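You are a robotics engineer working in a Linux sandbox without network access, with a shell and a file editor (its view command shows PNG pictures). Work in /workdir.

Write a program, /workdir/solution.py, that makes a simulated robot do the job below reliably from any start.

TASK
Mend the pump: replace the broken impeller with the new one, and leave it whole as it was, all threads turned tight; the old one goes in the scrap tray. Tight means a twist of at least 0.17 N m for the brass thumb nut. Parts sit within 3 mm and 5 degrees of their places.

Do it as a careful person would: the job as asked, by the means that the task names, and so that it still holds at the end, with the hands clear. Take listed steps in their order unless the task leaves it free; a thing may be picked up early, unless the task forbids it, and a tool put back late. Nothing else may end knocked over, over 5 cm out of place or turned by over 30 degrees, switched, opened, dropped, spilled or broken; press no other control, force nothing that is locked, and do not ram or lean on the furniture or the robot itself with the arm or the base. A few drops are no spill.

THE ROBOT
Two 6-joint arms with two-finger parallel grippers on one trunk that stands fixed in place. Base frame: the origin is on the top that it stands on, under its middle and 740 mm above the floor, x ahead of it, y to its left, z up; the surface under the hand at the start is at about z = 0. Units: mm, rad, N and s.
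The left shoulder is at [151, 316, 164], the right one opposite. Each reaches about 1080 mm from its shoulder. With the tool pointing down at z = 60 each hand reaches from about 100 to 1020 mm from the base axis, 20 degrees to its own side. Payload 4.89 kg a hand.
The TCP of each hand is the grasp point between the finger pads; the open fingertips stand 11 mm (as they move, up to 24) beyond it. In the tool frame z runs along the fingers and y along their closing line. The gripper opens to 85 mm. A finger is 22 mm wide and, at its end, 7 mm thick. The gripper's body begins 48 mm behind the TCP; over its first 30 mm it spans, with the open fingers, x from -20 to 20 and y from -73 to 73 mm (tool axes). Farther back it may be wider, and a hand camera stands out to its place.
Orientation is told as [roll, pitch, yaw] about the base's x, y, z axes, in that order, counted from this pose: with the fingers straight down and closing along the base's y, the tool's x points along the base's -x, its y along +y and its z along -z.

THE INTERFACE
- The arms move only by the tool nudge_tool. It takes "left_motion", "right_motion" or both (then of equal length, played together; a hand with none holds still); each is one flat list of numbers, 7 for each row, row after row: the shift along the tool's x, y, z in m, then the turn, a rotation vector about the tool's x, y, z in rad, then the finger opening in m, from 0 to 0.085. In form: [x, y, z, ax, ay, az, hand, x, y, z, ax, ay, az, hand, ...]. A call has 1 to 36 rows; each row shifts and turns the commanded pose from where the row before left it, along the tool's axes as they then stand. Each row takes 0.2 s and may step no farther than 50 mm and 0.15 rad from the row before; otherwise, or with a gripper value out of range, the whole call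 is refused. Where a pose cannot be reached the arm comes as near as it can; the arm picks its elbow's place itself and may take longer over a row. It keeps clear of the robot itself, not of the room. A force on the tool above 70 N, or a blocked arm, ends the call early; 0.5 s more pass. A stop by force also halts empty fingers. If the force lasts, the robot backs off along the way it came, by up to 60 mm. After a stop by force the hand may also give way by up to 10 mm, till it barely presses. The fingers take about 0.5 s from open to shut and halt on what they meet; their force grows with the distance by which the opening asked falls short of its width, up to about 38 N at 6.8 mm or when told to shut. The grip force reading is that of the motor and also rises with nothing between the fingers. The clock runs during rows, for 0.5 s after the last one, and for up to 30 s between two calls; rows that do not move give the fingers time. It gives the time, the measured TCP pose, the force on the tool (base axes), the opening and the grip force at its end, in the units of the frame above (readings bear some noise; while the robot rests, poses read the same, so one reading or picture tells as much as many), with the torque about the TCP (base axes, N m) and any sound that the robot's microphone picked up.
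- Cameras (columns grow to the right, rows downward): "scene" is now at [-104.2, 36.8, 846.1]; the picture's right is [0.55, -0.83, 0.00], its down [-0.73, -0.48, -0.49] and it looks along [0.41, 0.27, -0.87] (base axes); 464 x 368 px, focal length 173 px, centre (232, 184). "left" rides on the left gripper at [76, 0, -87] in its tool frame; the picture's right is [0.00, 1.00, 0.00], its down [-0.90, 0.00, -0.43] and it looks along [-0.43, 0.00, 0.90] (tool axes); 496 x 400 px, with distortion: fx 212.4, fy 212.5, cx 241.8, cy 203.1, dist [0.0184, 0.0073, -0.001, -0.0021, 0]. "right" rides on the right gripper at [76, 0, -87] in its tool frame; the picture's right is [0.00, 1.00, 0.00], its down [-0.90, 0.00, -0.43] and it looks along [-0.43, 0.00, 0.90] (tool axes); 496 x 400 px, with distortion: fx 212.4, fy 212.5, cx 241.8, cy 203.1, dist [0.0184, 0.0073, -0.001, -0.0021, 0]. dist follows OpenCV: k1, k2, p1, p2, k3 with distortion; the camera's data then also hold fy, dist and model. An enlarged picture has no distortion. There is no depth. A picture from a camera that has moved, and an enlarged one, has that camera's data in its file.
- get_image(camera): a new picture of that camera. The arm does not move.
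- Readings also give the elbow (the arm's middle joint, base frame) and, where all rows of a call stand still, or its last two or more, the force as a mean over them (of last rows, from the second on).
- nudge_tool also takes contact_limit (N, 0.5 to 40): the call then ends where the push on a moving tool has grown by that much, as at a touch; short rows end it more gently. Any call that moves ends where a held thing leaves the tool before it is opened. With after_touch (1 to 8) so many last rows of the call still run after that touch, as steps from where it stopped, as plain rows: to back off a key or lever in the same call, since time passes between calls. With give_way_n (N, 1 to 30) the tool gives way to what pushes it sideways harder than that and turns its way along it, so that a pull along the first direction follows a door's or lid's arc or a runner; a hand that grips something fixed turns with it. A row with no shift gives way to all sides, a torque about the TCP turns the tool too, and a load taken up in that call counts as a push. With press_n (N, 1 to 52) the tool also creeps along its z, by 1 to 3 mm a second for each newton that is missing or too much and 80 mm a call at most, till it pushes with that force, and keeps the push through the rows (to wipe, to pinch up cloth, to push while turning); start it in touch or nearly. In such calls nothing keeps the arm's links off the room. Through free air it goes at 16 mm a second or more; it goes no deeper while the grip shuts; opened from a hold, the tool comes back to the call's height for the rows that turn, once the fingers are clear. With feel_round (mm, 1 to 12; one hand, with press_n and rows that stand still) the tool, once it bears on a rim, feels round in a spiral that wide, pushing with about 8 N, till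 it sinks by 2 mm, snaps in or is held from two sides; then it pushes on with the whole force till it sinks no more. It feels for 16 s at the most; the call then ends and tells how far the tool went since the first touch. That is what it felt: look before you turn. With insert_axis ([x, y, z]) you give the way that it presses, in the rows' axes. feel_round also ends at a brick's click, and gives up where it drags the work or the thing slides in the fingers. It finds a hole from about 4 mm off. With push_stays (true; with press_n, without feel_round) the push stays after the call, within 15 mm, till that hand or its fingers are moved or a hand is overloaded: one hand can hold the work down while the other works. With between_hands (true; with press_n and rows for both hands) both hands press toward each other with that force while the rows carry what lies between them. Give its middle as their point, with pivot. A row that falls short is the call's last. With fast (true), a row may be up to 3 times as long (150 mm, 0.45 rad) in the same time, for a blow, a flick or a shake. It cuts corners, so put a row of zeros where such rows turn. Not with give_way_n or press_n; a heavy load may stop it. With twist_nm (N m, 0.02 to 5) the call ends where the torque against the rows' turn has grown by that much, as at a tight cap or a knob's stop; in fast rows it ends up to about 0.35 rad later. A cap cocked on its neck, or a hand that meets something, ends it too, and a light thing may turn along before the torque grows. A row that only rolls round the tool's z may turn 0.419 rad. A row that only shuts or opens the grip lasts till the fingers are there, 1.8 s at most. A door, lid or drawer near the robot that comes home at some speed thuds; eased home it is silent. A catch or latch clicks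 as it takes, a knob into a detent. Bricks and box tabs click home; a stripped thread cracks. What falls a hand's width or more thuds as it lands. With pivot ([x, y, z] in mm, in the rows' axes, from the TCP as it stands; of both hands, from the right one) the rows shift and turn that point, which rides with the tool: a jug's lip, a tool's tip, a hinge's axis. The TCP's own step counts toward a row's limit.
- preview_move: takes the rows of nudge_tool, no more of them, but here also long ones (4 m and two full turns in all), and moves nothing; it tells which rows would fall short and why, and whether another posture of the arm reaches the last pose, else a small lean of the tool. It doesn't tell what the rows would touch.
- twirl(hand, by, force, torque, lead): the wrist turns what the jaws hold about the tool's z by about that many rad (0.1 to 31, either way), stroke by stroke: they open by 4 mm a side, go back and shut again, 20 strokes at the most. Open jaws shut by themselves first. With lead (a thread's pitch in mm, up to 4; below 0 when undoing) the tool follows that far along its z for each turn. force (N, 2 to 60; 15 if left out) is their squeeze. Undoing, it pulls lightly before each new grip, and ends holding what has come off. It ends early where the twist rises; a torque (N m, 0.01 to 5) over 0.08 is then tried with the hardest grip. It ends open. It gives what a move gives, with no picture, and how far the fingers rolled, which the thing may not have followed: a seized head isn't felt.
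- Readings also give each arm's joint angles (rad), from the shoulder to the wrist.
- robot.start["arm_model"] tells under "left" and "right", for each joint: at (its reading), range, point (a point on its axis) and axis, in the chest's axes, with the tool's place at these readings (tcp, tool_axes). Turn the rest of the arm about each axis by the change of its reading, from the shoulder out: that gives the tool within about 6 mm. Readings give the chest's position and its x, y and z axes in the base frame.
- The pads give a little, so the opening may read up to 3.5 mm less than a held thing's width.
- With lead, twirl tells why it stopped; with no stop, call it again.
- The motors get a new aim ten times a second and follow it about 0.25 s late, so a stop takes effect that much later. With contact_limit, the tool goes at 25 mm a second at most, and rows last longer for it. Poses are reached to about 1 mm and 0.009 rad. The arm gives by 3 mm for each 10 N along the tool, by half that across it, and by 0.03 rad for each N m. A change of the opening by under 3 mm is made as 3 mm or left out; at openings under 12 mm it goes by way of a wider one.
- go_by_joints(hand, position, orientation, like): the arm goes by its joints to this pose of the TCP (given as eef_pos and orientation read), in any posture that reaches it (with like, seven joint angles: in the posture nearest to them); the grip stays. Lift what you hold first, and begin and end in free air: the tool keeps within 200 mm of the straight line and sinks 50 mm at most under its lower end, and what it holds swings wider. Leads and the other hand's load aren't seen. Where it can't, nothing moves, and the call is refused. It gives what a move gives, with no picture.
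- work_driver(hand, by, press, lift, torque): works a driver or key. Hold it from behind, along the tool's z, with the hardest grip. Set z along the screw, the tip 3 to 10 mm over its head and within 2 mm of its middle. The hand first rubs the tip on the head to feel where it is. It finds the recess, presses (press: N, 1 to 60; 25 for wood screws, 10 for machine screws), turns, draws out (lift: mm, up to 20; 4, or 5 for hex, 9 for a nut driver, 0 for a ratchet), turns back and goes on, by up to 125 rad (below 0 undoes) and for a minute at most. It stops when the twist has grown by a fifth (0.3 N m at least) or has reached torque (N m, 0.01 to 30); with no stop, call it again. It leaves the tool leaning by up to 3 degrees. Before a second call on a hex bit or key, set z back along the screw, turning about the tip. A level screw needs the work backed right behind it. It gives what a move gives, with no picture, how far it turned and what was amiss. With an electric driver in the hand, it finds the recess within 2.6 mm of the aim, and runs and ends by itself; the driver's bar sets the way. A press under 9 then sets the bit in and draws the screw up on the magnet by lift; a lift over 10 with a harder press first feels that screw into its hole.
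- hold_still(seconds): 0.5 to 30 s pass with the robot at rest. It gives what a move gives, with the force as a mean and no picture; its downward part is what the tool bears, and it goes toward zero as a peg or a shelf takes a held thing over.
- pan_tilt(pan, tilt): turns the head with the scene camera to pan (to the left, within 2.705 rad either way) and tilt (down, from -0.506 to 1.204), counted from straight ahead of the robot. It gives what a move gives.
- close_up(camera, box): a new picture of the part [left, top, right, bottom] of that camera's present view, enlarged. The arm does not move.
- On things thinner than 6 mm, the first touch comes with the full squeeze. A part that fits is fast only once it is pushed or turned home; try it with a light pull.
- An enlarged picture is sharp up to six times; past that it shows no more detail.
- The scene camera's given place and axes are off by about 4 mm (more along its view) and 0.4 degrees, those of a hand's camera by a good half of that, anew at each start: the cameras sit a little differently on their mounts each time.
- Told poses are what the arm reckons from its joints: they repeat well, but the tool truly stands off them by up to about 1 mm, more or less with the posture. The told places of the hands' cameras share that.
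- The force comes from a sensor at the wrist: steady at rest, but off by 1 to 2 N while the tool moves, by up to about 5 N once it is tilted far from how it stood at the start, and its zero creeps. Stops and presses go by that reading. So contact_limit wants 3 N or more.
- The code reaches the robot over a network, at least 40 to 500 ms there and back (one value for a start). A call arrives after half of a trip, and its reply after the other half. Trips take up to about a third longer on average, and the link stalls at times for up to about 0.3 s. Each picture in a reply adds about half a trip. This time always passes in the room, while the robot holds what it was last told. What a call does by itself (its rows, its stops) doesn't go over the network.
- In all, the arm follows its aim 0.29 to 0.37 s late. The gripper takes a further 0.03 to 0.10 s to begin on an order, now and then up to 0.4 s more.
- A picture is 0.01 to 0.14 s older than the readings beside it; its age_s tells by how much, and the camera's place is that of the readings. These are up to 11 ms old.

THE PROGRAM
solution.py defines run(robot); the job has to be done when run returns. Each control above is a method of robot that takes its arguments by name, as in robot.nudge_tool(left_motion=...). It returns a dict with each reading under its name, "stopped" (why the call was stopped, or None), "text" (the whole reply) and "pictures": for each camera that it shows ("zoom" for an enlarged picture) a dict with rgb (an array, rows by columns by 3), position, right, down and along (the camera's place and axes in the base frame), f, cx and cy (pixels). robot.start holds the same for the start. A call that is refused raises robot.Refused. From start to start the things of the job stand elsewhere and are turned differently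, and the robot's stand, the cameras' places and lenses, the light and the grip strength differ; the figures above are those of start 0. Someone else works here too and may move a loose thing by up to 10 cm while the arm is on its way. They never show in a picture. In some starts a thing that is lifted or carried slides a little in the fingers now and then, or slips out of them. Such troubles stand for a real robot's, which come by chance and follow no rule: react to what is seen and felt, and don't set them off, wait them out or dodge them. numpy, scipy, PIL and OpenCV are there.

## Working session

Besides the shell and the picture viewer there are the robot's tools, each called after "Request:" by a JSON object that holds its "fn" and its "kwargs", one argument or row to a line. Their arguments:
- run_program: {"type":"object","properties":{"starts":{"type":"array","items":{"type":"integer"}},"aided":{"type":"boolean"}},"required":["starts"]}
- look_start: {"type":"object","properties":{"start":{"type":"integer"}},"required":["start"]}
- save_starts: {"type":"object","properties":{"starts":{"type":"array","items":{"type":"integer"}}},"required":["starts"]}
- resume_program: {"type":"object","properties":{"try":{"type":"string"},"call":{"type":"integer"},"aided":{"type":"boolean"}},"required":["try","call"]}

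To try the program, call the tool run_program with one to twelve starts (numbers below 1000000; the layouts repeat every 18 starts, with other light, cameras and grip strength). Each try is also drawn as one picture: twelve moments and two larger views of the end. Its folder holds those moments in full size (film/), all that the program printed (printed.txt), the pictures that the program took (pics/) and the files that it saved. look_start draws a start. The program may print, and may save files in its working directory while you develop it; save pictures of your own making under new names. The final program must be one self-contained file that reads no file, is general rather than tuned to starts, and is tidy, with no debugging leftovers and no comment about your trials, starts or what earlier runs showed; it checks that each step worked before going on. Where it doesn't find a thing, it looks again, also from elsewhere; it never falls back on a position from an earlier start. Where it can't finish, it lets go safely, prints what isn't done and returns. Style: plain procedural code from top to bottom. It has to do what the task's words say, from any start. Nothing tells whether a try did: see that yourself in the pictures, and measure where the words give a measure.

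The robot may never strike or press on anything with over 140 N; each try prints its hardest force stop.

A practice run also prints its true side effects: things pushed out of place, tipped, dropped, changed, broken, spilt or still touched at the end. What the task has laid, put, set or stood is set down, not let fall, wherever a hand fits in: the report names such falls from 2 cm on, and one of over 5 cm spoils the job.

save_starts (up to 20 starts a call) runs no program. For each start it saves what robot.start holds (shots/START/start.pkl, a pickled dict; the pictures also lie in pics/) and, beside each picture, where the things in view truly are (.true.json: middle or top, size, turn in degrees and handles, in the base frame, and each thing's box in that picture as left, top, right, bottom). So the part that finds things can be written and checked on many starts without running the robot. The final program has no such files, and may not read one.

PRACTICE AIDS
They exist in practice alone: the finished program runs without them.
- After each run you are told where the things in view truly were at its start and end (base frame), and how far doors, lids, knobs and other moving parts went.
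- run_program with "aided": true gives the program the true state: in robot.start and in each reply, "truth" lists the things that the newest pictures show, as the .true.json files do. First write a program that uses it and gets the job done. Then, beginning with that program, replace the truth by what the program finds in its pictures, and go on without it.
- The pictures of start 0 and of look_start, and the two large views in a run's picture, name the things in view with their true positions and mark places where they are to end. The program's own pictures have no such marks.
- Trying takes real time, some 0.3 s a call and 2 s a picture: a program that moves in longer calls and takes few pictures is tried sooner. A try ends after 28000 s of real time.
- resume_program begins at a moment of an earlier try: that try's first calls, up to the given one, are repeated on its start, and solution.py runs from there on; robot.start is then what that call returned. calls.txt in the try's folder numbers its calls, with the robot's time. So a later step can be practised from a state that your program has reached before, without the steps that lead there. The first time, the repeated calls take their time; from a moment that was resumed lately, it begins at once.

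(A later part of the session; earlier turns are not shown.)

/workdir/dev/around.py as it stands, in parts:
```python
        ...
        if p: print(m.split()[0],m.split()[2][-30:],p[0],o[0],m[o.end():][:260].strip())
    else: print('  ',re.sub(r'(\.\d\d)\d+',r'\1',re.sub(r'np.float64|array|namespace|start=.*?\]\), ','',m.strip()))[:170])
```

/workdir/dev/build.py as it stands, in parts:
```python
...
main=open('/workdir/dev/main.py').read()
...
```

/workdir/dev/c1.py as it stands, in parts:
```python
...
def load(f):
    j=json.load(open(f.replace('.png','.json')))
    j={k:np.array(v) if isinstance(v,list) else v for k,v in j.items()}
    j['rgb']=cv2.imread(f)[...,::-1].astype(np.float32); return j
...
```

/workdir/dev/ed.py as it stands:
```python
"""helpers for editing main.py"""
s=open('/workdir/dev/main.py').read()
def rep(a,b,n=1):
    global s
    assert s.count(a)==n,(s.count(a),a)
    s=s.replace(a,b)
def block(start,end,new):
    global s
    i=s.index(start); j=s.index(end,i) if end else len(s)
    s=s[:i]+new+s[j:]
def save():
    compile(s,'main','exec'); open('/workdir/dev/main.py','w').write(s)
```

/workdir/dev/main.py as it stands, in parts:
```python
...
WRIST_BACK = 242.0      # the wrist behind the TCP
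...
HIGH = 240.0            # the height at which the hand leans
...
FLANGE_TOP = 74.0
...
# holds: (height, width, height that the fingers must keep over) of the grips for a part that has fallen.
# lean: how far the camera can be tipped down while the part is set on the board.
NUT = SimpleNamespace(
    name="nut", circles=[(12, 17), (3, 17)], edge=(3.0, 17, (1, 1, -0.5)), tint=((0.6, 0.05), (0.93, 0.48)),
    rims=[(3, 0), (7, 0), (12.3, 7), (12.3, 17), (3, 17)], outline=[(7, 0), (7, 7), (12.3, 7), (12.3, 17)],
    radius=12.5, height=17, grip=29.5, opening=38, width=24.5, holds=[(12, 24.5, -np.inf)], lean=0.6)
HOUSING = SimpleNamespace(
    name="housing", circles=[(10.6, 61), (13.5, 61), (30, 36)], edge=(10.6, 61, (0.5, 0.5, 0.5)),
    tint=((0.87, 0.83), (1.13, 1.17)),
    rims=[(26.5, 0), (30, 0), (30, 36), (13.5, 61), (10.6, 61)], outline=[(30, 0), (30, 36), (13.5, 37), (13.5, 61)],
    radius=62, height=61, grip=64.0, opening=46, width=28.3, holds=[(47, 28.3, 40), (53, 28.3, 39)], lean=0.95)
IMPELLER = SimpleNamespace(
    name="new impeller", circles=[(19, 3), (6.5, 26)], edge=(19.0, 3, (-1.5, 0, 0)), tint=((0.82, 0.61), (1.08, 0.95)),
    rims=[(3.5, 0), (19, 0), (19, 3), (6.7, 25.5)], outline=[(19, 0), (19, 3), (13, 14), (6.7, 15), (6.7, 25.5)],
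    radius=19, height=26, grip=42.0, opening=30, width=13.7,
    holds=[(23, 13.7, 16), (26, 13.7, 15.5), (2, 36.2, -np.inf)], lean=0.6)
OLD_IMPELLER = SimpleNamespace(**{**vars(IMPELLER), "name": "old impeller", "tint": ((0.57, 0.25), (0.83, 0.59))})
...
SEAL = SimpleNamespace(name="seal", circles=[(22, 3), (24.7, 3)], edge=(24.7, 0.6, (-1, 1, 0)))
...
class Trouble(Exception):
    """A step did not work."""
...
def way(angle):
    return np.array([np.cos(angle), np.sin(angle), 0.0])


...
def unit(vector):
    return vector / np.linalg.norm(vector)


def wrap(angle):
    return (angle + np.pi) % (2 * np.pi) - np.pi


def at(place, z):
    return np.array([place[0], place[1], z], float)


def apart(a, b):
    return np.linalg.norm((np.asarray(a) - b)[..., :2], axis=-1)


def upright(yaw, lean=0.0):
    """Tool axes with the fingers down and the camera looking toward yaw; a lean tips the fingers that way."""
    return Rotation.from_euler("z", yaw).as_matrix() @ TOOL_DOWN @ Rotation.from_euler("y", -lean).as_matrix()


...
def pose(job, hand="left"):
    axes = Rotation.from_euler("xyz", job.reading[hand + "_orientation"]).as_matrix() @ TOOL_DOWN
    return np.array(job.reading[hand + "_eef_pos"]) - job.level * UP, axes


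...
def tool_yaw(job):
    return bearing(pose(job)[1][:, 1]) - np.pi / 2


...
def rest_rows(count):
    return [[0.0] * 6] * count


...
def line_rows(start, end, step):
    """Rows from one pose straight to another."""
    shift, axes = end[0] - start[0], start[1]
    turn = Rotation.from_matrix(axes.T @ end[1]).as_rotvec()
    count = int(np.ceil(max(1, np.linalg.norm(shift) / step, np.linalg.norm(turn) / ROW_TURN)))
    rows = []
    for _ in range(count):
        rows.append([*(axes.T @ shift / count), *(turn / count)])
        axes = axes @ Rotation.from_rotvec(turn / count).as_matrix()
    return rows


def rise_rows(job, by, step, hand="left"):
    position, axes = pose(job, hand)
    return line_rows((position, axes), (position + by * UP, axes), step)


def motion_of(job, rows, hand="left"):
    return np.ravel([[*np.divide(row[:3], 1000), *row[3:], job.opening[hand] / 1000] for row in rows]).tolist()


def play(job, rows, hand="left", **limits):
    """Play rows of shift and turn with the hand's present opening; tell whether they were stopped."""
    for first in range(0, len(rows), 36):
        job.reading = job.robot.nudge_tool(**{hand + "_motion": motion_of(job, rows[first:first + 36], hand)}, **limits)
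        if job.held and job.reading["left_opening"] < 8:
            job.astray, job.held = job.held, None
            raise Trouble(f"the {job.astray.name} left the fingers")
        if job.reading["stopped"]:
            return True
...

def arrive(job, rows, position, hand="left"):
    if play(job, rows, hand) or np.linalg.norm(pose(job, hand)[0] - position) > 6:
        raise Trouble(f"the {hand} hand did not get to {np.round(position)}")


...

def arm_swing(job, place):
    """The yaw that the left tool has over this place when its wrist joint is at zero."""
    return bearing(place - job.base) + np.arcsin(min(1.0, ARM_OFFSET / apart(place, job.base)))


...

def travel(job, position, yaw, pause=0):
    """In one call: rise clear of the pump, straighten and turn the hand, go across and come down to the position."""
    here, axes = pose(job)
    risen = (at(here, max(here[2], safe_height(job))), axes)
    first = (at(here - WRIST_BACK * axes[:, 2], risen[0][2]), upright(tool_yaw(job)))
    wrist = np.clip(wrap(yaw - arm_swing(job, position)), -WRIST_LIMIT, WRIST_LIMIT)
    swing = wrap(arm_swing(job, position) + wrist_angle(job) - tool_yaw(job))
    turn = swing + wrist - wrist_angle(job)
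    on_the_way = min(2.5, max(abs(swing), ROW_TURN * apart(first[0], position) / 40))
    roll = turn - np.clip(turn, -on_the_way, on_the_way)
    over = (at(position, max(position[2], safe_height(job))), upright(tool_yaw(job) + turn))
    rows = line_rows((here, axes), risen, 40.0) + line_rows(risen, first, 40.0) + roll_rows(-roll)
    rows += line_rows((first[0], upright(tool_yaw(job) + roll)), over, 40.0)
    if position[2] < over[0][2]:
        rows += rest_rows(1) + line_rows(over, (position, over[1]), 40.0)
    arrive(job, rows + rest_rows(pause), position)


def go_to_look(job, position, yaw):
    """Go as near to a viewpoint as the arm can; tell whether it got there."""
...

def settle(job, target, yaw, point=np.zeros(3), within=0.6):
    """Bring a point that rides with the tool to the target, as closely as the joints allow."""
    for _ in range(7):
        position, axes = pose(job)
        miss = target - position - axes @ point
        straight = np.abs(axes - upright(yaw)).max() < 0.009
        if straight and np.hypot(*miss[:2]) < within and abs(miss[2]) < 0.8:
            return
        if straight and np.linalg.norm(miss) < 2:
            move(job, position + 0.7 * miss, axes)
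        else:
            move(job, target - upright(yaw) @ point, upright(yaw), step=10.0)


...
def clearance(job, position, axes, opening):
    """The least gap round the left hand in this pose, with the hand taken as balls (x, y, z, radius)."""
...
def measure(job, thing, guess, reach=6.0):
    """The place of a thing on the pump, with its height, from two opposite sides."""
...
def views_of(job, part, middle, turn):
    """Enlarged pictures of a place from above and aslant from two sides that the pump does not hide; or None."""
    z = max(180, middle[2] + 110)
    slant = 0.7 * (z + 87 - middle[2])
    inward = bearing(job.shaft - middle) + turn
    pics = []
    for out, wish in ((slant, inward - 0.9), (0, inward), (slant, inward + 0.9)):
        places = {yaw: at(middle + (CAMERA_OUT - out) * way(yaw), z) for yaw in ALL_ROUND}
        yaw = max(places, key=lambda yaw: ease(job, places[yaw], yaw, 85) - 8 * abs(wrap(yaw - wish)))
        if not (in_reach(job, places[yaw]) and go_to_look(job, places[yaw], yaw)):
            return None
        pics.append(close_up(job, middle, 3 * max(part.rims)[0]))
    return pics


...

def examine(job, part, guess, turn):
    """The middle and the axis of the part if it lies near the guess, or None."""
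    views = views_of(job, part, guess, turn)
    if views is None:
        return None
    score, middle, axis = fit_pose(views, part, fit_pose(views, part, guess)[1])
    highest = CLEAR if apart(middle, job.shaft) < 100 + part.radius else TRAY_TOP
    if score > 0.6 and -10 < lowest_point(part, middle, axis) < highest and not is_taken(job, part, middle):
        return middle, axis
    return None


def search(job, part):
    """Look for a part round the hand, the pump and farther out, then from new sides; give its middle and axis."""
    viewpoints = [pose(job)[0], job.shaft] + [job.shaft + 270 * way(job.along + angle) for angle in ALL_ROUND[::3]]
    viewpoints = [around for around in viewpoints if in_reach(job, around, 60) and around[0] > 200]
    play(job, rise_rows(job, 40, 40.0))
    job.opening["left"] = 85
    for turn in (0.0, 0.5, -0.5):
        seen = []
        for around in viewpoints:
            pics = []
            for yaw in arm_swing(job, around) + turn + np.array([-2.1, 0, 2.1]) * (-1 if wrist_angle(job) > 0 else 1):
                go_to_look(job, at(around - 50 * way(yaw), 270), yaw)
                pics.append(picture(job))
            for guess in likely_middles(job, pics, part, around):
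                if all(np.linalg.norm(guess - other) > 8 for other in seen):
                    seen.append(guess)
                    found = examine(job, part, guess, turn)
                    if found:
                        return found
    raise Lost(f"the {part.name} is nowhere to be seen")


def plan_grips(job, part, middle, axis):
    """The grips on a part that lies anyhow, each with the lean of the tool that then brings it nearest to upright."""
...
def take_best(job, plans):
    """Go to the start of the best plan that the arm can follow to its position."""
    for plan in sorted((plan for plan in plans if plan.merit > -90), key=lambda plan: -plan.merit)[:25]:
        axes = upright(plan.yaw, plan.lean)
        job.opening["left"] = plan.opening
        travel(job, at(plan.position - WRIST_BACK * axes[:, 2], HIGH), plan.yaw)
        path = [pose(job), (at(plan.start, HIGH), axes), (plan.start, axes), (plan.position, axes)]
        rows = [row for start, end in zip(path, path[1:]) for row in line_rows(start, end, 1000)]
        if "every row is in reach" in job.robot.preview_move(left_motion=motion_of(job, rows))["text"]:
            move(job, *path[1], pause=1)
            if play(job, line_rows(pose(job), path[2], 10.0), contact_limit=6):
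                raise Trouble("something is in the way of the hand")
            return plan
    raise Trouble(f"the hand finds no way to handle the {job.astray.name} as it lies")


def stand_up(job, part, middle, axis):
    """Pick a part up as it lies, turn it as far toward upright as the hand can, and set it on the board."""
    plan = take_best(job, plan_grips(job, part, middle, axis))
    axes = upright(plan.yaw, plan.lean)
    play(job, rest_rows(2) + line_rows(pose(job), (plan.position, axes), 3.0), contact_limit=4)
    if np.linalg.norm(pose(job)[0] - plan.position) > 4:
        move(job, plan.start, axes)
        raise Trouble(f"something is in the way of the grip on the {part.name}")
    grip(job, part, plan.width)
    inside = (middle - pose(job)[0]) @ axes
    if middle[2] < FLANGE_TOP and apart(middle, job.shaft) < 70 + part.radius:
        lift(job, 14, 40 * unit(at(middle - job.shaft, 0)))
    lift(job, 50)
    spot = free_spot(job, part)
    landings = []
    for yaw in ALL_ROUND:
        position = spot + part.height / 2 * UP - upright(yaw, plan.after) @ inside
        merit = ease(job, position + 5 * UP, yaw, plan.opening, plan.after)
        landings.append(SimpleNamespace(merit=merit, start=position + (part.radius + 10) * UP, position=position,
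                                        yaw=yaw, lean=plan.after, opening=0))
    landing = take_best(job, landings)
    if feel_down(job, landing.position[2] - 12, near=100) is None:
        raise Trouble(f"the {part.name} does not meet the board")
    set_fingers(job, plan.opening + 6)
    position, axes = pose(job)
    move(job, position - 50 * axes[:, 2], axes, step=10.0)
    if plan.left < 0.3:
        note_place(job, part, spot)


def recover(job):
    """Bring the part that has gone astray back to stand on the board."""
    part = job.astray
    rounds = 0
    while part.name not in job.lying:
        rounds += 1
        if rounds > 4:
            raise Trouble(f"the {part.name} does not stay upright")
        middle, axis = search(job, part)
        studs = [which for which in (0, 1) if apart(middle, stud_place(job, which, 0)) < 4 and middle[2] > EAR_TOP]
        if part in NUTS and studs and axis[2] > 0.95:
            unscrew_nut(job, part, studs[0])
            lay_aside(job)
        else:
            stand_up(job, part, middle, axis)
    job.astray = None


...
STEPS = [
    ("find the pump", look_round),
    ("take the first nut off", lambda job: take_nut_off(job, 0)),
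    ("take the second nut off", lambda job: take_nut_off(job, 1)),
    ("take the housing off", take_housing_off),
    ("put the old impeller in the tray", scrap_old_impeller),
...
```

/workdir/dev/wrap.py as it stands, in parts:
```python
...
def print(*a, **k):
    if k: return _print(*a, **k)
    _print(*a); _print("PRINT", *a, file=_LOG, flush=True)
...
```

```bash
cd /workdir; cat > /tmp/p10.py <<'P'
import sys,pickle,numpy as np
sys.path.insert(0,'/workdir/dev')
import main as m
from types import SimpleNamespace as S
st=pickle.load(open('/workdir/runs/033_start10/job6.pkl','rb'))
job=S(**st); job.reading={'left_joint angles':[0]*6+[-1.54]}
job.lying.pop('housing',None); job.astray=m.HOUSING
P=m.plan_grips(job,m.HOUSING,np.array([405.,378,38]),m.unit(np.array([-.76,-.45,-.48])))
for p in sorted(P,key=lambda p:-p.merit)[:12]:
    ax=m.upright(p.yaw,p.lean); pl=p.position-242*ax[:,2]
    print(round(p.merit,1),p.position.round(),round(p.yaw,2),round(p.lean,2),round(p.left,2),pl.round(),round(m.apart(pl,job.base)),round(m.clearance(job,p.position,ax,p.opening),1), round(m.wrap(p.yaw-m.arm_swing(job,pl)),2))
P
python3 /tmp/p10.py
```

```text
-102.9 [373. 359.  34.] -2.61 -1.22 0.0 [177. 243. 116.] 212 -6.3 -2.31
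-105.3 [374. 360.  37.] -2.61 -1.05 0.07 [194. 253. 158.] 214 -6.0 -2.39
-107.2 [378. 362.  42.] 0.53 0.7 0.15 [244. 283. 227.] 230 -1.8 0.55
-108.8 [376. 361.  39.] -2.61 -0.87 0.25 [216. 266. 195.] 219 -4.8 -2.49
-110.6 [378. 362.  42.] -2.61 -0.7 0.42 [244. 283. 227.] 230 -1.8 -2.59
```

```bash
cd /workdir; cat > /tmp/e.py <<'P'
import sys; sys.path.insert(0,'/workdir/dev')
from ed import *
block('def arrive(job','def arm_swing', '''def gets_to(job, rows, position, hand="left"):
    return not play(job, rows, hand) and np.linalg.norm(pose(job, hand)[0] - position) < 6


def move(job, position, axes=None, hand="left", step=40.0, pause=0):
    """A straight move through free air."""
    end = (position, upright(tool_yaw(job)) if axes is None else axes)
    if not gets_to(job, line_rows(pose(job, hand), end, step) + rest_rows(pause), position, hand):
        raise Trouble(f"the {hand} hand did not get to {np.round(position)}")


''')
rep('''def travel(job, position, yaw, pause=0):
    """In one call: rise clear of the pump, straighten and turn the hand, go across and come down to the position."""
''','''def travel_rows(job, position, yaw):
    """Rows that rise clear of the pump, straighten and turn the hand, go across and come down to the position."""
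''')
block('    arrive(job, rows + rest_rows(pause), position)','def settle', '''    return rows


def try_travel(job, position, yaw, pause=0):
    """Go to a position, by way of the board's middle if the robot is in its own way; tell whether it got there."""
    if gets_to(job, travel_rows(job, position, yaw) + rest_rows(pause), position):
        return True
    if job.reading["stopped"]:
        return False
    here, axes = pose(job)
    play(job, line_rows((here, axes), (at(job.board, 300), axes), 20.0), contact_limit=10)
    return gets_to(job, travel_rows(job, position, yaw) + rest_rows(pause), position)


def travel(job, position, yaw, pause=0):
    if not try_travel(job, position, yaw, pause):
        raise Trouble(f"the left hand did not get to {np.round(position)}")


''')
rep('go_to_look(job, places[yaw], yaw)','try_travel(job, places[yaw], yaw, pause=2)')
rep('go_to_look(job, at(around - 50 * way(yaw), 270), yaw)','try_travel(job, at(around - 50 * way(yaw), 270), yaw, pause=2)')
rep('if plan.merit > -90)','if plan.merit > -np.inf)')
rep('''        travel(job, at(plan.position - WRIST_BACK * axes[:, 2], HIGH), plan.yaw)
''','''        if not try_travel(job, at(plan.position - WRIST_BACK * axes[:, 2], HIGH), plan.yaw):
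            continue
''')
save()
P
python3 /tmp/e.py; grep -n "arrive\|go_to_look" dev/*.py dev/spy.txt | grep -v "main_v"; awk 'length>120' dev/main.py; python3 -m pyflakes dev/main.py 2>&1 | head; X=throw python3 dev/build.py
```

```text
dev/drop.py:10:    real = globals()["arrive"]
dev/drop.py:11:    globals()["arrive"] = lambda job, rows, position, hand="left": saved.update(rows=rows)
dev/drop.py:13:    globals()["arrive"] = real
python3.13: No module named pyflakes
```

Request:
{"fn": "run_program", "kwargs": {
  "starts": [13,15,17,10],
  "aided": true
}}

```text
start 13: the program ran to its end; ended at 1167 s after 470 calls; force stops 0; side effects: none; picture: runs/034_start13/film.png
truly, at the start (base frame, mm): pump housing middle [343.0, 241.0, 105.0], turned -135.0 degrees; new impeller middle [335.0, 35.0, 24.0], turned -91.0 degrees; brass thumb nut middle [388.0, 268.0, 116.0], turned -135.0 degrees; brass thumb nut middle [315.0, 195.0, 116.0], turned -135.0 degrees; pump scrap top [562.0, 371.0, 15.0], turned -135.0 degrees; drain pump motor middle [350.0, 230.0, 65.0], turned -135.0 degrees; green work board middle [343.0, 237.0, 9.0], turned -135.0 degrees; scrap tray middle [562.0, 371.0, 22.0], turned -135.0 degrees
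truly, at the end (base frame, mm): pump housing middle [411.0, 383.0, 42.0], turned -1.0 degrees; new impeller middle [170.0, 141.0, 24.0], turned 175.0 degrees; brass thumb nut middle [248.0, 129.0, 20.0], turned 74.0 degrees; brass thumb nut middle [262.0, 60.0, 20.0], turned 34.0 degrees; broken impeller middle [563.0, 371.0, 28.0], turned 87.0 degrees; pump scrap top [562.0, 371.0, 15.0], turned -135.0 degrees; scrap tray middle [562.0, 371.0, 22.0], turned -135.0 degrees; drain pump motor middle [350.0, 230.0, 65.0], turned -135.0 degrees; green work board middle [343.0, 237.0, 9.0], turned -135.0 degrees
Trying again: (thrown).
Trying again: (thrown).
Trying again: (thrown).
Trying again: (thrown).
Trying again: (thrown).
Trying again: the second nut left the fingers.
Trying again: the second nut left the fingers.
The pump is mended.

start 15: the program ran to its end; ended at 2072 s after 857 calls; force stops 0; side effects: none; picture: runs/034_start15/film.png
truly, at the start (base frame, mm): pump housing middle [343.0, 311.0, 105.0], turned -135.0 degrees; new impeller middle [257.0, 227.0, 24.0], turned 50.0 degrees; brass thumb nut middle [315.0, 266.0, 116.0], turned -135.0 degrees; pump scrap top [562.0, 442.0, 15.0], turned -135.0 degrees
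truly, at the end (base frame, mm): pump housing middle [403.0, 478.0, 42.0], turned -130.0 degrees; new impeller middle [221.0, 151.0, 24.0], turned 9.0 degrees; brass thumb nut middle [298.0, 162.0, 20.0], turned 109.0 degrees; brass thumb nut middle [237.0, 75.0, 20.0], turned -26.0 degrees; broken impeller middle [-32.0, 62.0, 13.0], turned -144.0 degrees; pump scrap top [562.0, 442.0, 15.0], turned -135.0 degrees; drain pump motor middle [350.0, 301.0, 65.0], turned -135.0 degrees; green work board middle [343.0, 308.0, 9.0], turned -135.0 degrees; scrap tray middle [562.0, 442.0, 22.0], turned -135.0 degrees
Trying again: (thrown).
Trying again: the fingers missed the new impeller.
Trying again: (thrown).
Trying again: (thrown).
Trying again: the housing left the fingers.
Trying again: (thrown).
Trying again: something is in the way of the grip on the old impeller.
Trying again: the fingers missed the old impeller.
Trying again: the fingers missed the old impeller.
Trying again: the fingers missed the old impeller.
Trying again: the fingers missed the old impeller.
Trying again: the fingers missed the old impeller.
Trying again: the fingers missed the old impeller.
Trying again: the fingers missed the old impeller.
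Trying again: something is in the way of the grip on the old impeller.
Trying again: something is in the way of the grip on the old impeller.
Stopped: the fingers missed the old impeller. Not done: throw old impeller, throw second nut, put the old impeller in the tray.

start 17: the program ran to its end; ended at 903 s after 366 calls; force stops 0; side effects: none; picture: runs/034_start17/film.png
truly, at the start (base frame, mm): pump housing middle [307.0, 276.0, 105.0], turned -135.0 degrees; new impeller middle [234.0, 159.0, 24.0], turned 138.0 degrees; brass thumb nut middle [353.0, 303.0, 116.0], turned -135.0 degrees; brass thumb nut middle [280.0, 231.0, 116.0], turned -135.0 degrees; pump scrap top [527.0, 407.0, 15.0], turned -135.0 degrees; scrap tray middle [527.0, 407.0, 22.0], turned -135.0 degrees; drain pump motor middle [315.0, 265.0, 65.0], turned -135.0 degrees
truly, at the end (base frame, mm): pump housing middle [385.0, 446.0, 42.0], turned 167.0 degrees; new impeller middle [154.0, 133.0, 24.0], turned 64.0 degrees; brass thumb nut middle [241.0, 83.0, 20.0], turned -72.0 degrees; brass thumb nut middle [293.0, 122.0, 20.0], turned -136.0 degrees; broken impeller middle [527.0, 407.0, 28.0], turned 48.0 degrees; pump scrap top [527.0, 407.0, 15.0], turned -135.0 degrees; scrap tray middle [527.0, 407.0, 22.0], turned -135.0 degrees; drain pump motor middle [315.0, 265.0, 65.0], turned -135.0 degrees; green work board middle [308.0, 272.0, 9.0], turned -135.0 degrees
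Trying again: (thrown).
Trying again: (thrown).
Trying again: (thrown).
Trying again: (thrown).
Trying again: (thrown).
The pump is mended.

start 10: the program ran to its end; ended at 920 s after 374 calls; force stops 0; side effects: none; picture: runs/034_start10/film.png
truly, at the start (base frame, mm): pump housing middle [343.0, 241.0, 105.0], turned -135.0 degrees; new impeller middle [292.0, 62.0, 24.0], turned 79.0 degrees; brass thumb nut middle [388.0, 268.0, 116.0], turned -135.0 degrees; brass thumb nut middle [315.0, 195.0, 116.0], turned -135.0 degrees; pump scrap top [562.0, 371.0, 15.0], turned -135.0 degrees; scrap tray middle [562.0, 371.0, 22.0], turned -135.0 degrees; drain pump motor middle [350.0, 230.0, 65.0], turned -135.0 degrees; green work board middle [343.0, 237.0, 9.0], turned -135.0 degrees
truly, at the end (base frame, mm): pump housing middle [410.0, 388.0, 42.0], turned -10.0 degrees; new impeller middle [175.0, 140.0, 24.0], turned -32.0 degrees; brass thumb nut middle [248.0, 126.0, 20.0], turned 27.0 degrees; brass thumb nut middle [212.0, 64.0, 20.0], turned -69.0 degrees; broken impeller middle [561.0, 372.0, 28.0], turned -107.0 degrees; pump scrap top [562.0, 371.0, 15.0], turned -135.0 degrees; scrap tray middle [562.0, 371.0, 22.0], turned -135.0 degrees; drain pump motor middle [350.0, 230.0, 65.0], turned -135.0 degrees; green work board middle [343.0, 237.0, 9.0], turned -135.0 degrees
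Trying again: (thrown).
Trying again: (thrown).
Trying again: (thrown).
Trying again: (thrown).
Trying again: (thrown).
The pump is mended.
```

```bash
cd /workdir; for s in 13 15 17 10; do echo "== $s"; grep -B1 -A1 "try_travel l n=.*contact_limit" runs/034_start$s/log.txt | grep "^#" | sed -E 's/ F=.*j6/ j6/; s/t=[0-9.]+ //' | cut -c1-190 | head -12; done; dev/rs.sh 034_start15 80 | tail -48 | head -24
```

```text
== 13
== 15
== 17
== 10
#209  best merit=19.96, [220.5 , 149.5 , 52.59], yaw=2.09, lean=0.0, opening=0
#212 RECOVERED new impeller
#271  best merit=27.32, yaw=0.78, lean=-1.15, opening=0, [401.75, 471.13, 118.74]
#272 THROWN housing lean
#273 PRINT Trying again: (thrown).
#286  search (([325.88, 404.59, 41.55]), ([-0.02, 0.12, 0.99]))  TRUE [((319, 419, 42), -138, 0)]
#290  best merit=29.15, [325.77, 410.61, 82.18], yaw=4.60, lean=0.17, after=0.05, left=0.0
#295 PRINT Trying again: the housing left the fingers.
#308  search (([317.98, 473.62, 39.5 ]), ([0.02, 0.05, 1. ]))  TRUE [((309, 484, 42), -126, 0)]
#312  best merit=29.44, [318.32, 474.4 , 74.58], yaw=4.56, lean=0.0, after=-0.04, left=0.0
#319  best merit=19.75, [413.06, 467.79, 75.89], yaw=4.45, lean=-0.04, opening=0
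#324 RECOVERED housing
#369  best merit=28.88, yaw=0.26, lean=-1.23, opening=0, [129.18, 126.97, 86.56]
#370 THROWN old impeller lean
#371 PRINT Trying again: (thrown).
#396  search (([321.37, 344.11, 11.98]), ([ 0.77, -0.63, -0.02]))  TRUE [((-32, 62, 13), -144, 0)]
#400  best merit=-12.70, [315.36, 349.03, 30.47], yaw=2.45, lean=0.17, after=-1.22, left=0.18
#402 PRINT Trying again: something is in the way of the grip on the old impeller.
#439  search (([155.47, -23.19, 15.87]), ([-0.62, -0.7 , -0.35]))  TRUE [((-32, 62, 13), -144, 0)]
#443  best merit=2.65, [162.25, -15.45, 38.34], yaw=0.85, lean=0.0, after=-1.22, left=0.70
#446 PRINT Trying again: the fingers missed the old impeller.
#507  search (([684.36, 813.35, 24.59]), ([-0.94, -0.3 , -0.15]))  TRUE [((-32, 62, 13), -144, 0)]
#511  best merit=20.59, [683.32, 813.03, 40.52], yaw=0.30, lean=0.69, after=-1.02, left=0.0
#514 PRINT Trying again: the fingers missed the old impeller.
```

```bash
cd /workdir; cat > dev/stuck.py <<'P'
# practice: begin in a stuck pose
def _unstick(job):
    if job.reading["left_opening"] < 60:
        job.held, job.astray, job.opening["left"] = IMPELLER, IMPELLER, 0
        job.lying.pop(IMPELLER.name, None)
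    else:
        job.opening["left"] = 85
    print("from", pose(job)[0])
    travel(job, np.array([300., 170, 240]), 0.5)
    print("to", pose(job)[0], job.reading["left_opening"], job.reading["left_contact_force"])
    job.held = None
STEPS[:] = [("x", lambda job: None)] * 20
STEPS[9] = STEPS[3] = ("unstick", _unstick)
P
grep "==== step" runs/033_start13/log.txt | cut -c1-60; X=stuck python3 dev/build.py 4 033_start13 3
```

```text
==== step 0 find the pump after call 0; level 0.00 lens [0. 
==== step 1 take the first nut off after call 23; level 0.76
==== step 1 take the first nut off after call 102; level 0.7
==== step 2 throw first nut after call 102; level 0.76 lens 
==== step 2 throw first nut after call 199; level 0.76 lens 
==== step 3 throw new impeller after call 199; level 0.76 le
resume at call 199
```

Request:
{"fn": "resume_program", "kwargs": {
  "try": "033_start13",
  "call": 232,
  "aided": true
}}

```text
start 13: the program ran to its end; ended at 1641 s after 431 calls; force stops 0; side effects: none; picture: runs/035_start13/film.png
truly, at the start (base frame, mm): pump housing middle [343.0, 241.0, 105.0], turned -135.0 degrees; new impeller middle [335.0, 35.0, 24.0], turned -91.0 degrees; brass thumb nut middle [388.0, 268.0, 116.0], turned -135.0 degrees; brass thumb nut middle [315.0, 195.0, 116.0], turned -135.0 degrees; pump scrap top [562.0, 371.0, 15.0], turned -135.0 degrees; drain pump motor middle [350.0, 230.0, 65.0], turned -135.0 degrees; green work board middle [343.0, 237.0, 9.0], turned -135.0 degrees; scrap tray middle [562.0, 371.0, 22.0], turned -135.0 degrees
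truly, at the end (base frame, mm): pump housing middle [337.0, 251.0, 105.0], turned -137.0 degrees; new impeller middle [-42.0, -101.0, 13.0], turned 96.0 degrees; brass thumb nut middle [236.0, 140.0, 20.0], turned 73.0 degrees; brass thumb nut middle [308.0, 206.0, 116.0], turned -137.0 degrees; pump scrap top [560.0, 375.0, 15.0], turned -137.0 degrees; drain pump motor middle [344.0, 240.0, 65.0], turned -137.0 degrees; green work board middle [337.0, 247.0, 9.0], turned -137.0 degrees; scrap tray middle [560.0, 375.0, 22.0], turned -137.0 degrees
from [252.   277.9   94.64]
to [300.   170.   240.04] 38.0 [0.5, 0.2, 0.1]
Trying again: the fingers missed the new impeller.
Trying again: the fingers missed the new impeller.
Trying again: the fingers missed the new impeller.
Trying again: the fingers missed the new impeller.
Trying again: the fingers missed the new impeller.
Trying again: the hand finds no way to handle the new impeller as it lies.
Trying again: the hand finds no way to handle the new impeller as it lies.
Trying again: something is in the way of the grip on the new impeller.
Trying again: the fingers missed the new impeller.
Trying again: the fingers missed the new impeller.
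Trying again: the fingers missed the new impeller.
Stopped: the fingers missed the new impeller. Not done: x, x, x, x, x, unstick, x, x, x, x, x, x, x, x, x, x.
```

```bash
cd /workdir; cat dev/spy.txt; grep -A1 "= fit_pose" runs/034_start15/log.txt | tail -8 | cut -c1-200; python3 - <<'P'
import re,glob,numpy as np
N={'first nut':'brass thumb nut','second nut':'brass thumb nut','housing':'pump housing','old impeller':'broken impeller','new impeller':'new impeller'}
res={}
for f in sorted(glob.glob('/workdir/runs/03[0-4]*/log.txt')+glob.glob('/workdir/runs/02[4-9]*/log.txt')):
    last={}; k=0
    for l in open(f):
        m=re.match(r'\s+TRUE (.*?) (\[.*)',l)
        if m: last[m[1]]=eval(m[2])
        m=re.match(r"\s+= fit_pose \['(.*?)'\] \((?:np.float\d+\()?([\d.]+)\)?, array\(\[(.*?)\]",l)
        if m:
            k+=1
            if k%2 or N[m[1]] not in last: continue
            p=np.array([float(x) for x in m[3].split(',')])
            d=min(np.linalg.norm(p-np.array(t[0])) for t in last[N[m[1]]])
            res.setdefault((N[m[1]],d<(25 if m[1]=='housing' else 10)),[]).append(round(float(m[2]),2))
for k,v in sorted(res.items()): print(k,len(v),sorted(v)[:14] if k[1] else sorted(v)[::-1][:24])
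P
```

```text
likely_middles fit_pose take_best search
--
      = fit_pose ['old impeller'] (np.float32(0.40694657), array([376.56, 284.85, 173.14]), array([ 0.69, -0.4 , -0.61]))
      = fit_pose ['old impeller'] (np.float32(0.41064617), array([392.11, 278.37, 157.59]), array([-0.78,  0.62,  0.08]))
#844 t=2038.8 recover>search>examine>views_of>try_travel>gets_to l n=11  p=[474.3, 91.8, 179.8] o=[0.003, -0.002, 1.571] F=[0.82, -0.37, -0.57] Tz=0.0 op=84.7 j6=1.984  
--
      = fit_pose ['old impeller'] (np.float32(0.5887931), array([475.8 , 200.12,  11.98]), array([ 0.63, -0.62, -0.47]))
      = fit_pose ['old impeller'] (np.float32(0.6388125), array([493.93, 219.55,  11.98]), array([ 0.63, -0.62, -0.47]))
      = search ['old impeller'] (array([493.93, 219.55,  11.98]), array([ 0.63, -0.62, -0.47]))
('brass thumb nut', np.False_) 240 [0.95, 0.81, 0.77, 0.75, 0.73, 0.7, 0.7, 0.65, 0.62, 0.61, 0.61, 0.6, 0.59, 0.59, 0.57, 0.56, 0.56, 0.56, 0.56, 0.53, 0.53, 0.53, 0.53, 0.52]
('brass thumb nut', np.True_) 70 [0.4, 0.41, 0.61, 0.7, 0.74, 0.75, 0.76, 0.76, 0.78, 0.78, 0.79, 0.81, 0.81, 0.81]
('broken impeller', np.False_) 67 [0.89, 0.76, 0.76, 0.75, 0.75, 0.74, 0.7, 0.7, 0.7, 0.69, 0.69, 0.69, 0.68, 0.67, 0.67, 0.67, 0.67, 0.64, 0.64, 0.64, 0.64, 0.63, 0.62, 0.61]
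('broken impeller', np.True_) 15 [0.7, 0.73, 0.78, 0.81, 0.89, 0.94, 0.95, 0.97, 0.97, 0.98, 0.99, 0.99, 0.99, 1.0]
('new impeller', np.True_) 30 [0.85, 0.88, 0.89, 0.9, 0.91, 0.92, 0.92, 0.92, 0.92, 0.93, 0.93, 0.93, 0.93, 0.94]
('pump housing', np.False_) 1 [0.52]
('pump housing', np.True_) 29 [0.58, 0.6, 0.6, 0.61, 0.61, 0.61, 0.62, 0.62, 0.62, 0.62, 0.64, 0.64, 0.68, 0.69]
```

```bash
cd /workdir; head -14 runs/035_start13/log.txt | cut -c1-330; echo ...; grep -n "TRUE green work\|TRUE drain" runs/035_start13/log.txt | head -8 | cut -c1-160; echo; grep -n "^#" runs/035_start13/log.txt | python3 -c "
import sys,re
for l in sys.stdin:
    m=re.search(r'F=\[(.*?)\]',l)
    if m:
        F=[float(x) for x in m[1].split(',')]
        if max(map(abs,F))>8 or 'STOP' in l: print(l[:260].rstrip())
" | head -12
```

```text
==== step 3 unstick after call 199; level 0.76 lens [-0.57 -2.67 -1.98  1.65  2.52 -7.2   6.05] shaft [350.56 230.36   0.  ] heading 0.7888 {'new impeller': array([335.56,  37.36,  11.  ]), 'first nut': array([248.56, 128.36,  11.  ])}
PRINT from [252.   277.9   94.64]
#200 t=579.0 travel>try_travel>gets_to l n=20  p=[252.0, 277.9, 95.3] o=[-0.011, 1.221, 1.08] F=[0.0, 1.6, -0.7] Tz=0.07 op=38.0 j6=0.154  
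        TRUE pump housing [((343.0, 241.0, 105.0), -135.0, 0)]
        TRUE new impeller [((248.0, 270.0, 80.0), -2.0, 122)]
        TRUE brass thumb nut [((245.0, 127.0, 20.0), 74.0, 0), ((315.0, 195.0, 116.0), -135.0, 0)]
        TRUE drain pump motor [((350.0, 230.0, 65.0), -135.0, 0)]
        TRUE green work board [((343.0, 237.0, 9.0), -135.0, 0)]
        TRUE scrap tray [((562.0, 371.0, 22.0), -135.0, 0)]
#201 t=588.6 travel>try_travel l n=12 {'contact_limit': 10} p=[326.8, 252.3, 301.0] o=[-0.01, 1.222, 1.079] F=[-0.5, 1.9, -0.3] Tz=0.13 op=38.0 j6=0.243  
        TRUE new impeller [((323.0, 245.0, 286.0), -2.0, 122)]
#202 t=593.0 travel>try_travel>gets_to l n=18  p=[300.0, 170.0, 240.8] o=[0.0, 0.003, 0.497] F=[0.5, 0.2, 0.1] Tz=0.01 op=38.0 j6=0.904  
        TRUE new impeller [((309.0, 175.0, 227.0), -93.0, 52)]
PRINT to [300.   170.   240.04] 38.0 [0.5, 0.2, 0.1]
...
7:        TRUE drain pump motor [((350.0, 230.0, 65.0), -135.0, 0)]
8:        TRUE green work board [((343.0, 237.0, 9.0), -135.0, 0)]
62:        TRUE drain pump motor [((345.0, 240.0, 65.0), -136.0, 0)]
63:        TRUE green work board [((338.0, 247.0, 9.0), -137.0, 0)]
486:        TRUE drain pump motor [((344.0, 240.0, 65.0), -137.0, 0)]
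487:        TRUE green work board [((337.0, 247.0, 9.0), -137.0, 0)]

58:#233 t=671.5 recover>stand_up>grip>set_fingers l n=3  p=[296.5, 155.4, 41.6] o=[-0.014, -0.698, 0.851] F=[5.26, -9.63, 4.95] Tz=-0.04 op=0.0 j6=1.791
398:#488 t=1293.0 recover>stand_up l n=19 {'contact_limit': 4} p=[307.9, 280.5, 72.3] o=[-0.003, -0.005, -0.813] F=[1.4, -0.1, 0.8] Tz=0.01 op=50.5 j6=-0.798 STOP stopped in row 17 (left hand): the force on the tool changed by as much as was asked; the command
```

```bash
cd /workdir; sed -n 15,66p runs/035_start13/log.txt | grep -v "fit_pose" | sed -E 's/t=[0-9.]+ //; s/np.float64//g' | cut -c1-240 | tail -24; grep "= fit_pose" runs/035_start13/log.txt | awk 'NR%2==0' | sed -E 's/np.float32//; s/array//g' | cut -c20-130 | awk '{ if (substr($0, index($0,"((")+2, 4)+0>0.55) print }' | head -20
```

```text
#221 recover>search>examine>views_of>close_up close_up
#222 recover>search>examine>views_of>try_travel>gets_to l n=14  p=[204.2, 169.1, 182.0] o=[-0.002, 0.003, 0.002] F=[0.13, -0.43, -0.02] Tz=0.02 op=85.3 j6=0.567  
#223 recover>search>examine>views_of>close_up close_up
#224 recover>search>examine>views_of>try_travel>gets_to l n=9  p=[354.4, 224.3, 180.9] o=[-0.002, 0.0, 0.787] F=[1.11, 0.32, 0.04] Tz=0.01 op=85.3 j6=0.984  
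#225 recover>search>examine>views_of>close_up close_up
#226 recover>search>examine>views_of>try_travel>gets_to l n=10  p=[323.5, 77.0, 180.9] o=[0.004, -0.004, 1.829] F=[0.4, -0.64, 0.08] Tz=0.01 op=85.3 j6=2.429  
#227 recover>search>examine>views_of>close_up close_up
      = search ['new impeller'] (array([296.11, 159.64,  20.7 ]), array([-0.62, -0.7 , -0.35]))
#228 recover>stand_up>take_best>try_travel>gets_to l n=8  p=[192.7, 41.6, 240.2] o=[-0.005, -0.002, 0.852] F=[0.4, 0.0, -0.1] Tz=0.0 op=50.5 j6=1.745  
        TRUE yellow t-shirt [((-162.0, -115.0, 26.0), None, None)]
#229 recover>stand_up>take_best preview_move
#230 recover>stand_up>take_best>move>gets_to l n=6  p=[274.0, 133.8, 241.3] o=[-0.002, -0.698, 0.855] F=[-0.3, -2.2, -0.4] Tz=0.05 op=50.5 j6=1.902  
#231 recover>stand_up>take_best l n=17 {'contact_limit': 6} p=[273.8, 135.1, 76.8] o=[-0.002, -0.698, 0.857] F=[0.0, -2.0, -0.4] Tz=0.06 op=50.5 j6=1.902  
      = take_best [] namespace(merit=(-1.533295942194318), start=array([273.84, 134.22,  77.12]), position=array([295.02, 158.39,  38.82]), yaw=(0.8512551663120367), lean=(0.6981317007977318), after=(-1.2217304763960306), left=(0.0101793429
#232 recover>stand_up l n=19 {'contact_limit': 4} p=[294.8, 158.6, 38.7] o=[0.0, -0.698, 0.848] F=[-0.6, -2.3, 0.1] Tz=0.03 op=50.5 j6=1.792  
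#233 recover>stand_up>grip>set_fingers l n=3  p=[296.5, 155.4, 41.6] o=[-0.014, -0.698, 0.851] F=[5.26, -9.63, 4.95] Tz=-0.04 op=0.0 j6=1.791  
        TRUE pump housing [((338.0, 250.0, 105.0), -136.0, 0)]
        TRUE brass thumb nut [((237.0, 139.0, 20.0), 73.0, 0), ((309.0, 206.0, 116.0), -136.0, 0)]
        TRUE broken impeller [((345.0, 240.0, 87.0), -136.0, 0)]
        TRUE drain pump motor [((345.0, 240.0, 65.0), -136.0, 0)]
        TRUE green work board [((338.0, 247.0, 9.0), -137.0, 0)]
        TRUE scrap tray [((561.0, 375.0, 22.0), -137.0, 0)]
#234 recover>stand_up>grip>set_fingers l n=3  p=[296.3, 155.4, 41.5] o=[-0.017, -0.698, 0.854] F=[-0.15, -2.22, -0.19] Tz=0.07 op=50.5 j6=1.791  
PRINT Trying again: the fingers missed the new impeller.
new impeller'] ((0.5718015), ([388.  , 281.58,   7.75]), ([-0.69, -0.72,  0.08]))
new impeller'] ((0.60735625), ([296.11, 159.64,  20.7 ]), ([-0.62, -0.7 , -0.35]))
new impeller'] ((0.60493296), ([288.53, 170.51,  20.7 ]), ([-0.63, -0.65, -0.42]))
new impeller'] ((0.56946415), ([396.43, 287.62,  16.21]), ([-0.75, -0.62,  0.24]))
new impeller'] ((0.59507436), ([287.7 , 170.94,  20.7 ]), ([-0.63, -0.65, -0.42]))
new impeller'] ((0.5981071), ([417.06, 293.84,  21.4 ]), ([ 0.7 ,  0.69, -0.21]))
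new impeller'] ((0.66080934), ([652.14, -70.01,  23.64]), ([ 0.7 , -0.66, -0.28]))
new impeller'] ((0.5977406), ([417.06, 293.84,  25.28]), ([ 0.7 ,  0.69, -0.21]))
new impeller'] ((0.65628654), ([652.14, -68.72,  19.75]), ([ 0.7 , -0.66, -0.28]))
new impeller'] ((0.6129307), ([415.76, 295.13,  25.28]), ([ 0.7 ,  0.69, -0.21]))
new impeller'] ((0.57016367), ([415.32, 296.55,  23.3 ]), ([ 0.7 ,  0.69, -0.21]))
new impeller'] ((0.591052), ([312.72, 283.16,  22.  ]), ([ 0.72, -0.69,  0.03]))
new impeller'] ((0.57594657), ([382.08, 274.41,  64.15]), ([ 0.01, -0.07, -1.  ]))
new impeller'] ((0.61349446), ([318.95, 288.48,  20.7 ]), ([ 0.68, -0.73, -0.04]))
new impeller'] ((0.5998648), ([417.06, 295.13,  27.87]), ([ 0.7 ,  0.69, -0.21]))
new impeller'] ((0.6131338), ([305.91, 274.32,  19.41]), ([ 0.68, -0.73, -0.04]))
new impeller'] ((0.59184116), ([417.06, 293.84,  23.99]), ([ 0.7 ,  0.69, -0.21]))
new impeller'] ((0.6139107), ([315.06, 272.94,  38.84]), ([ 0.68, -0.73, -0.04]))
new impeller'] ((0.5725127), ([363.69, 277.11,  92.73]), ([ 0.44, -0.9 ,  0.02]))
new impeller'] ((0.604127), ([287.77, 170.2 ,  22.  ]), ([-0.57, -0.62, -0.54]))
```

```bash
cd /workdir; cat > /tmp/e.py <<'P'
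import sys; sys.path.insert(0,'/workdir/dev')
from ed import *
rep('''# lean: how far the camera can be tipped down while the part is set on the board.
''','''# lean: how far the camera can be tipped down while the part is set on the board. match: the score of a
# fitted pose from which a fallen part counts as found.
''')
rep('holds=[(12, 24.5, -np.inf)], lean=0.6)','holds=[(12, 24.5, -np.inf)], lean=0.6,\n    match=0.72)')
rep('(53, 28.3, 39)], lean=0.95)','(53, 28.3, 39)], lean=0.95,\n    match=0.6)')
rep('(2, 36.2, -np.inf)], lean=0.6)','(2, 36.2, -np.inf)], lean=0.6, match=0.78)')
rep('def examine(job, part, guess, turn):','def examine(job, part, guess, turn, match):')
rep('if score > 0.6 and','if score > match and')
rep('    for turn in (0.0, 0.5, -0.5):\n','    for turn, doubt in ((0.0, 0.0), (0.5, 0.03), (-0.5, 0.06)):\n')
rep('examine(job, part, guess, turn)\n','examine(job, part, guess, turn, part.match - doubt)\n')
rep('"""Bring the part that has gone astray back to stand on the board."""','"""Bring the part that has gone astray back to stand on the board, and see whether the pump was nudged."""')
rep('''            stand_up(job, part, middle, axis)
    job.astray = None
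''','''            stand_up(job, part, middle, axis)
    job.astray = None
    job.shaft = at(measure(job, SEAL if HOUSING.name in job.lying else HOUSING, at(job.shaft, FLANGE_TOP), 20.0), 0)
''')
save()
P
python3 /tmp/e.py; awk 'length>120' dev/main.py; sed -i 's/^    job.held = None$/    job.astray = None/' dev/stuck.py; grep "==== step" runs/033_start15/log.txt | cut -c1-50 | tail -2;  X=stuck python3 dev/build.py 4 033_start15 3
```

```text
==== step 2 throw first nut after call 99; level 0
==== step 3 throw new impeller after call 99; leve
resume at call 99
```

Request:
{"fn": "resume_program", "kwargs": {
  "try": "033_start15",
  "call": 133,
  "aided": true
}}

```text
start 15: the program ran to its end; ended at 330 s after 8 calls; force stops 0; side effects: none; picture: runs/036_start15/film.png
truly, at the start (base frame, mm): pump housing middle [343.0, 311.0, 105.0], turned -135.0 degrees; new impeller middle [257.0, 227.0, 24.0], turned 50.0 degrees; brass thumb nut middle [315.0, 266.0, 116.0], turned -135.0 degrees; pump scrap top [562.0, 442.0, 15.0], turned -135.0 degrees
truly, at the end (base frame, mm): pump housing middle [343.0, 311.0, 105.0], turned -135.0 degrees; new impeller middle [211.0, 148.0, 24.0], turned -115.0 degrees; brass thumb nut middle [301.0, 163.0, 20.0], turned -166.0 degrees; pump scrap top [562.0, 442.0, 15.0], turned -135.0 degrees; drain pump motor middle [350.0, 301.0, 65.0], turned -135.0 degrees; green work board middle [343.0, 308.0, 9.0], turned -135.0 degrees
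from [250.2  470.2  209.75]
to [300.2  169.7  239.55] 13.6 [0.7, -0.1, -0.2]
The pump is mended.
```

```bash
cd /workdir; grep "^#" runs/036_start15/log.txt | head -4 | cut -c1-220; X=stuck python3 dev/build.py 10 033_start17 9
```

```text
#100 t=307.0 travel>try_travel>gets_to l n=15  p=[252.4, 469.3, 210.3] o=[-0.005, -0.002, -0.904] F=[0.6, -0.2, -0.9] Tz=-0.01 op=13.6 j6=-1.895  
#101 t=316.3 travel>try_travel l n=11 {'contact_limit': 10} p=[337.3, 294.3, 299.2] o=[-0.005, -0.003, -0.904] F=[0.5, -0.1, -0.2] Tz=-0.02 op=13.6 j6=-0.939  
#102 t=318.8 travel>try_travel>gets_to l n=9  p=[300.2, 169.7, 240.0] o=[0.007, -0.007, 0.505] F=[0.7, -0.1, -0.2] Tz=-0.01 op=13.6 j6=0.922  
#103 t=321.5 empty_hands>lay_aside>put_down>travel>try_travel>gets_to l n=9  p=[221.6, 150.2, 98.6] o=[-0.003, 0.004, 0.258] F=[0.1, -0.2, -0.3] Tz=-0.01 op=13.6 j6=0.846  
resume at call 453
```

Request:
{"fn": "resume_program", "kwargs": {
  "try": "033_start17",
  "call": 456,
  "aided": true
}}

```text
start 17: the program ran to its end; ended at 1168 s after 4 calls; force stops 0; side effects: none; picture: runs/037_start17/film.png
truly, at the start (base frame, mm): pump housing middle [307.0, 276.0, 105.0], turned -135.0 degrees; new impeller middle [234.0, 159.0, 24.0], turned 138.0 degrees; brass thumb nut middle [353.0, 303.0, 116.0], turned -135.0 degrees; brass thumb nut middle [280.0, 231.0, 116.0], turned -135.0 degrees; pump scrap top [527.0, 407.0, 15.0], turned -135.0 degrees; scrap tray middle [527.0, 407.0, 22.0], turned -135.0 degrees; drain pump motor middle [315.0, 265.0, 65.0], turned -135.0 degrees
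truly, at the end (base frame, mm): pump housing middle [369.0, 448.0, 42.0], turned -140.0 degrees; new impeller middle [156.0, 130.0, 24.0], turned 58.0 degrees; brass thumb nut middle [243.0, 85.0, 20.0], turned 116.0 degrees; brass thumb nut middle [297.0, 123.0, 20.0], turned -5.0 degrees; broken impeller middle [174.0, 48.0, 24.0], turned -21.0 degrees; pump scrap top [527.0, 407.0, 15.0], turned -135.0 degrees; drain pump motor middle [314.0, 265.0, 65.0], turned -135.0 degrees; green work board middle [308.0, 272.0, 9.0], turned -135.0 degrees; scrap tray middle [527.0, 407.0, 22.0], turned -135.0 degrees
from [ 174.7  -213.8   175.28]
to [299.2  170.3  239.88] 85.3 [-1.5, 0.7, -0.2]
The pump is mended.
```

```bash
cd /workdir; cp dev/main.py dev/main_v7.py; cp dev/main.py solution.py; python3 -c "import ast;ast.parse(open('solution.py').read())"; grep -n "open(\|pickle\|truth" solution.py; wc -l solution.py
```

```text
1295 solution.py
```

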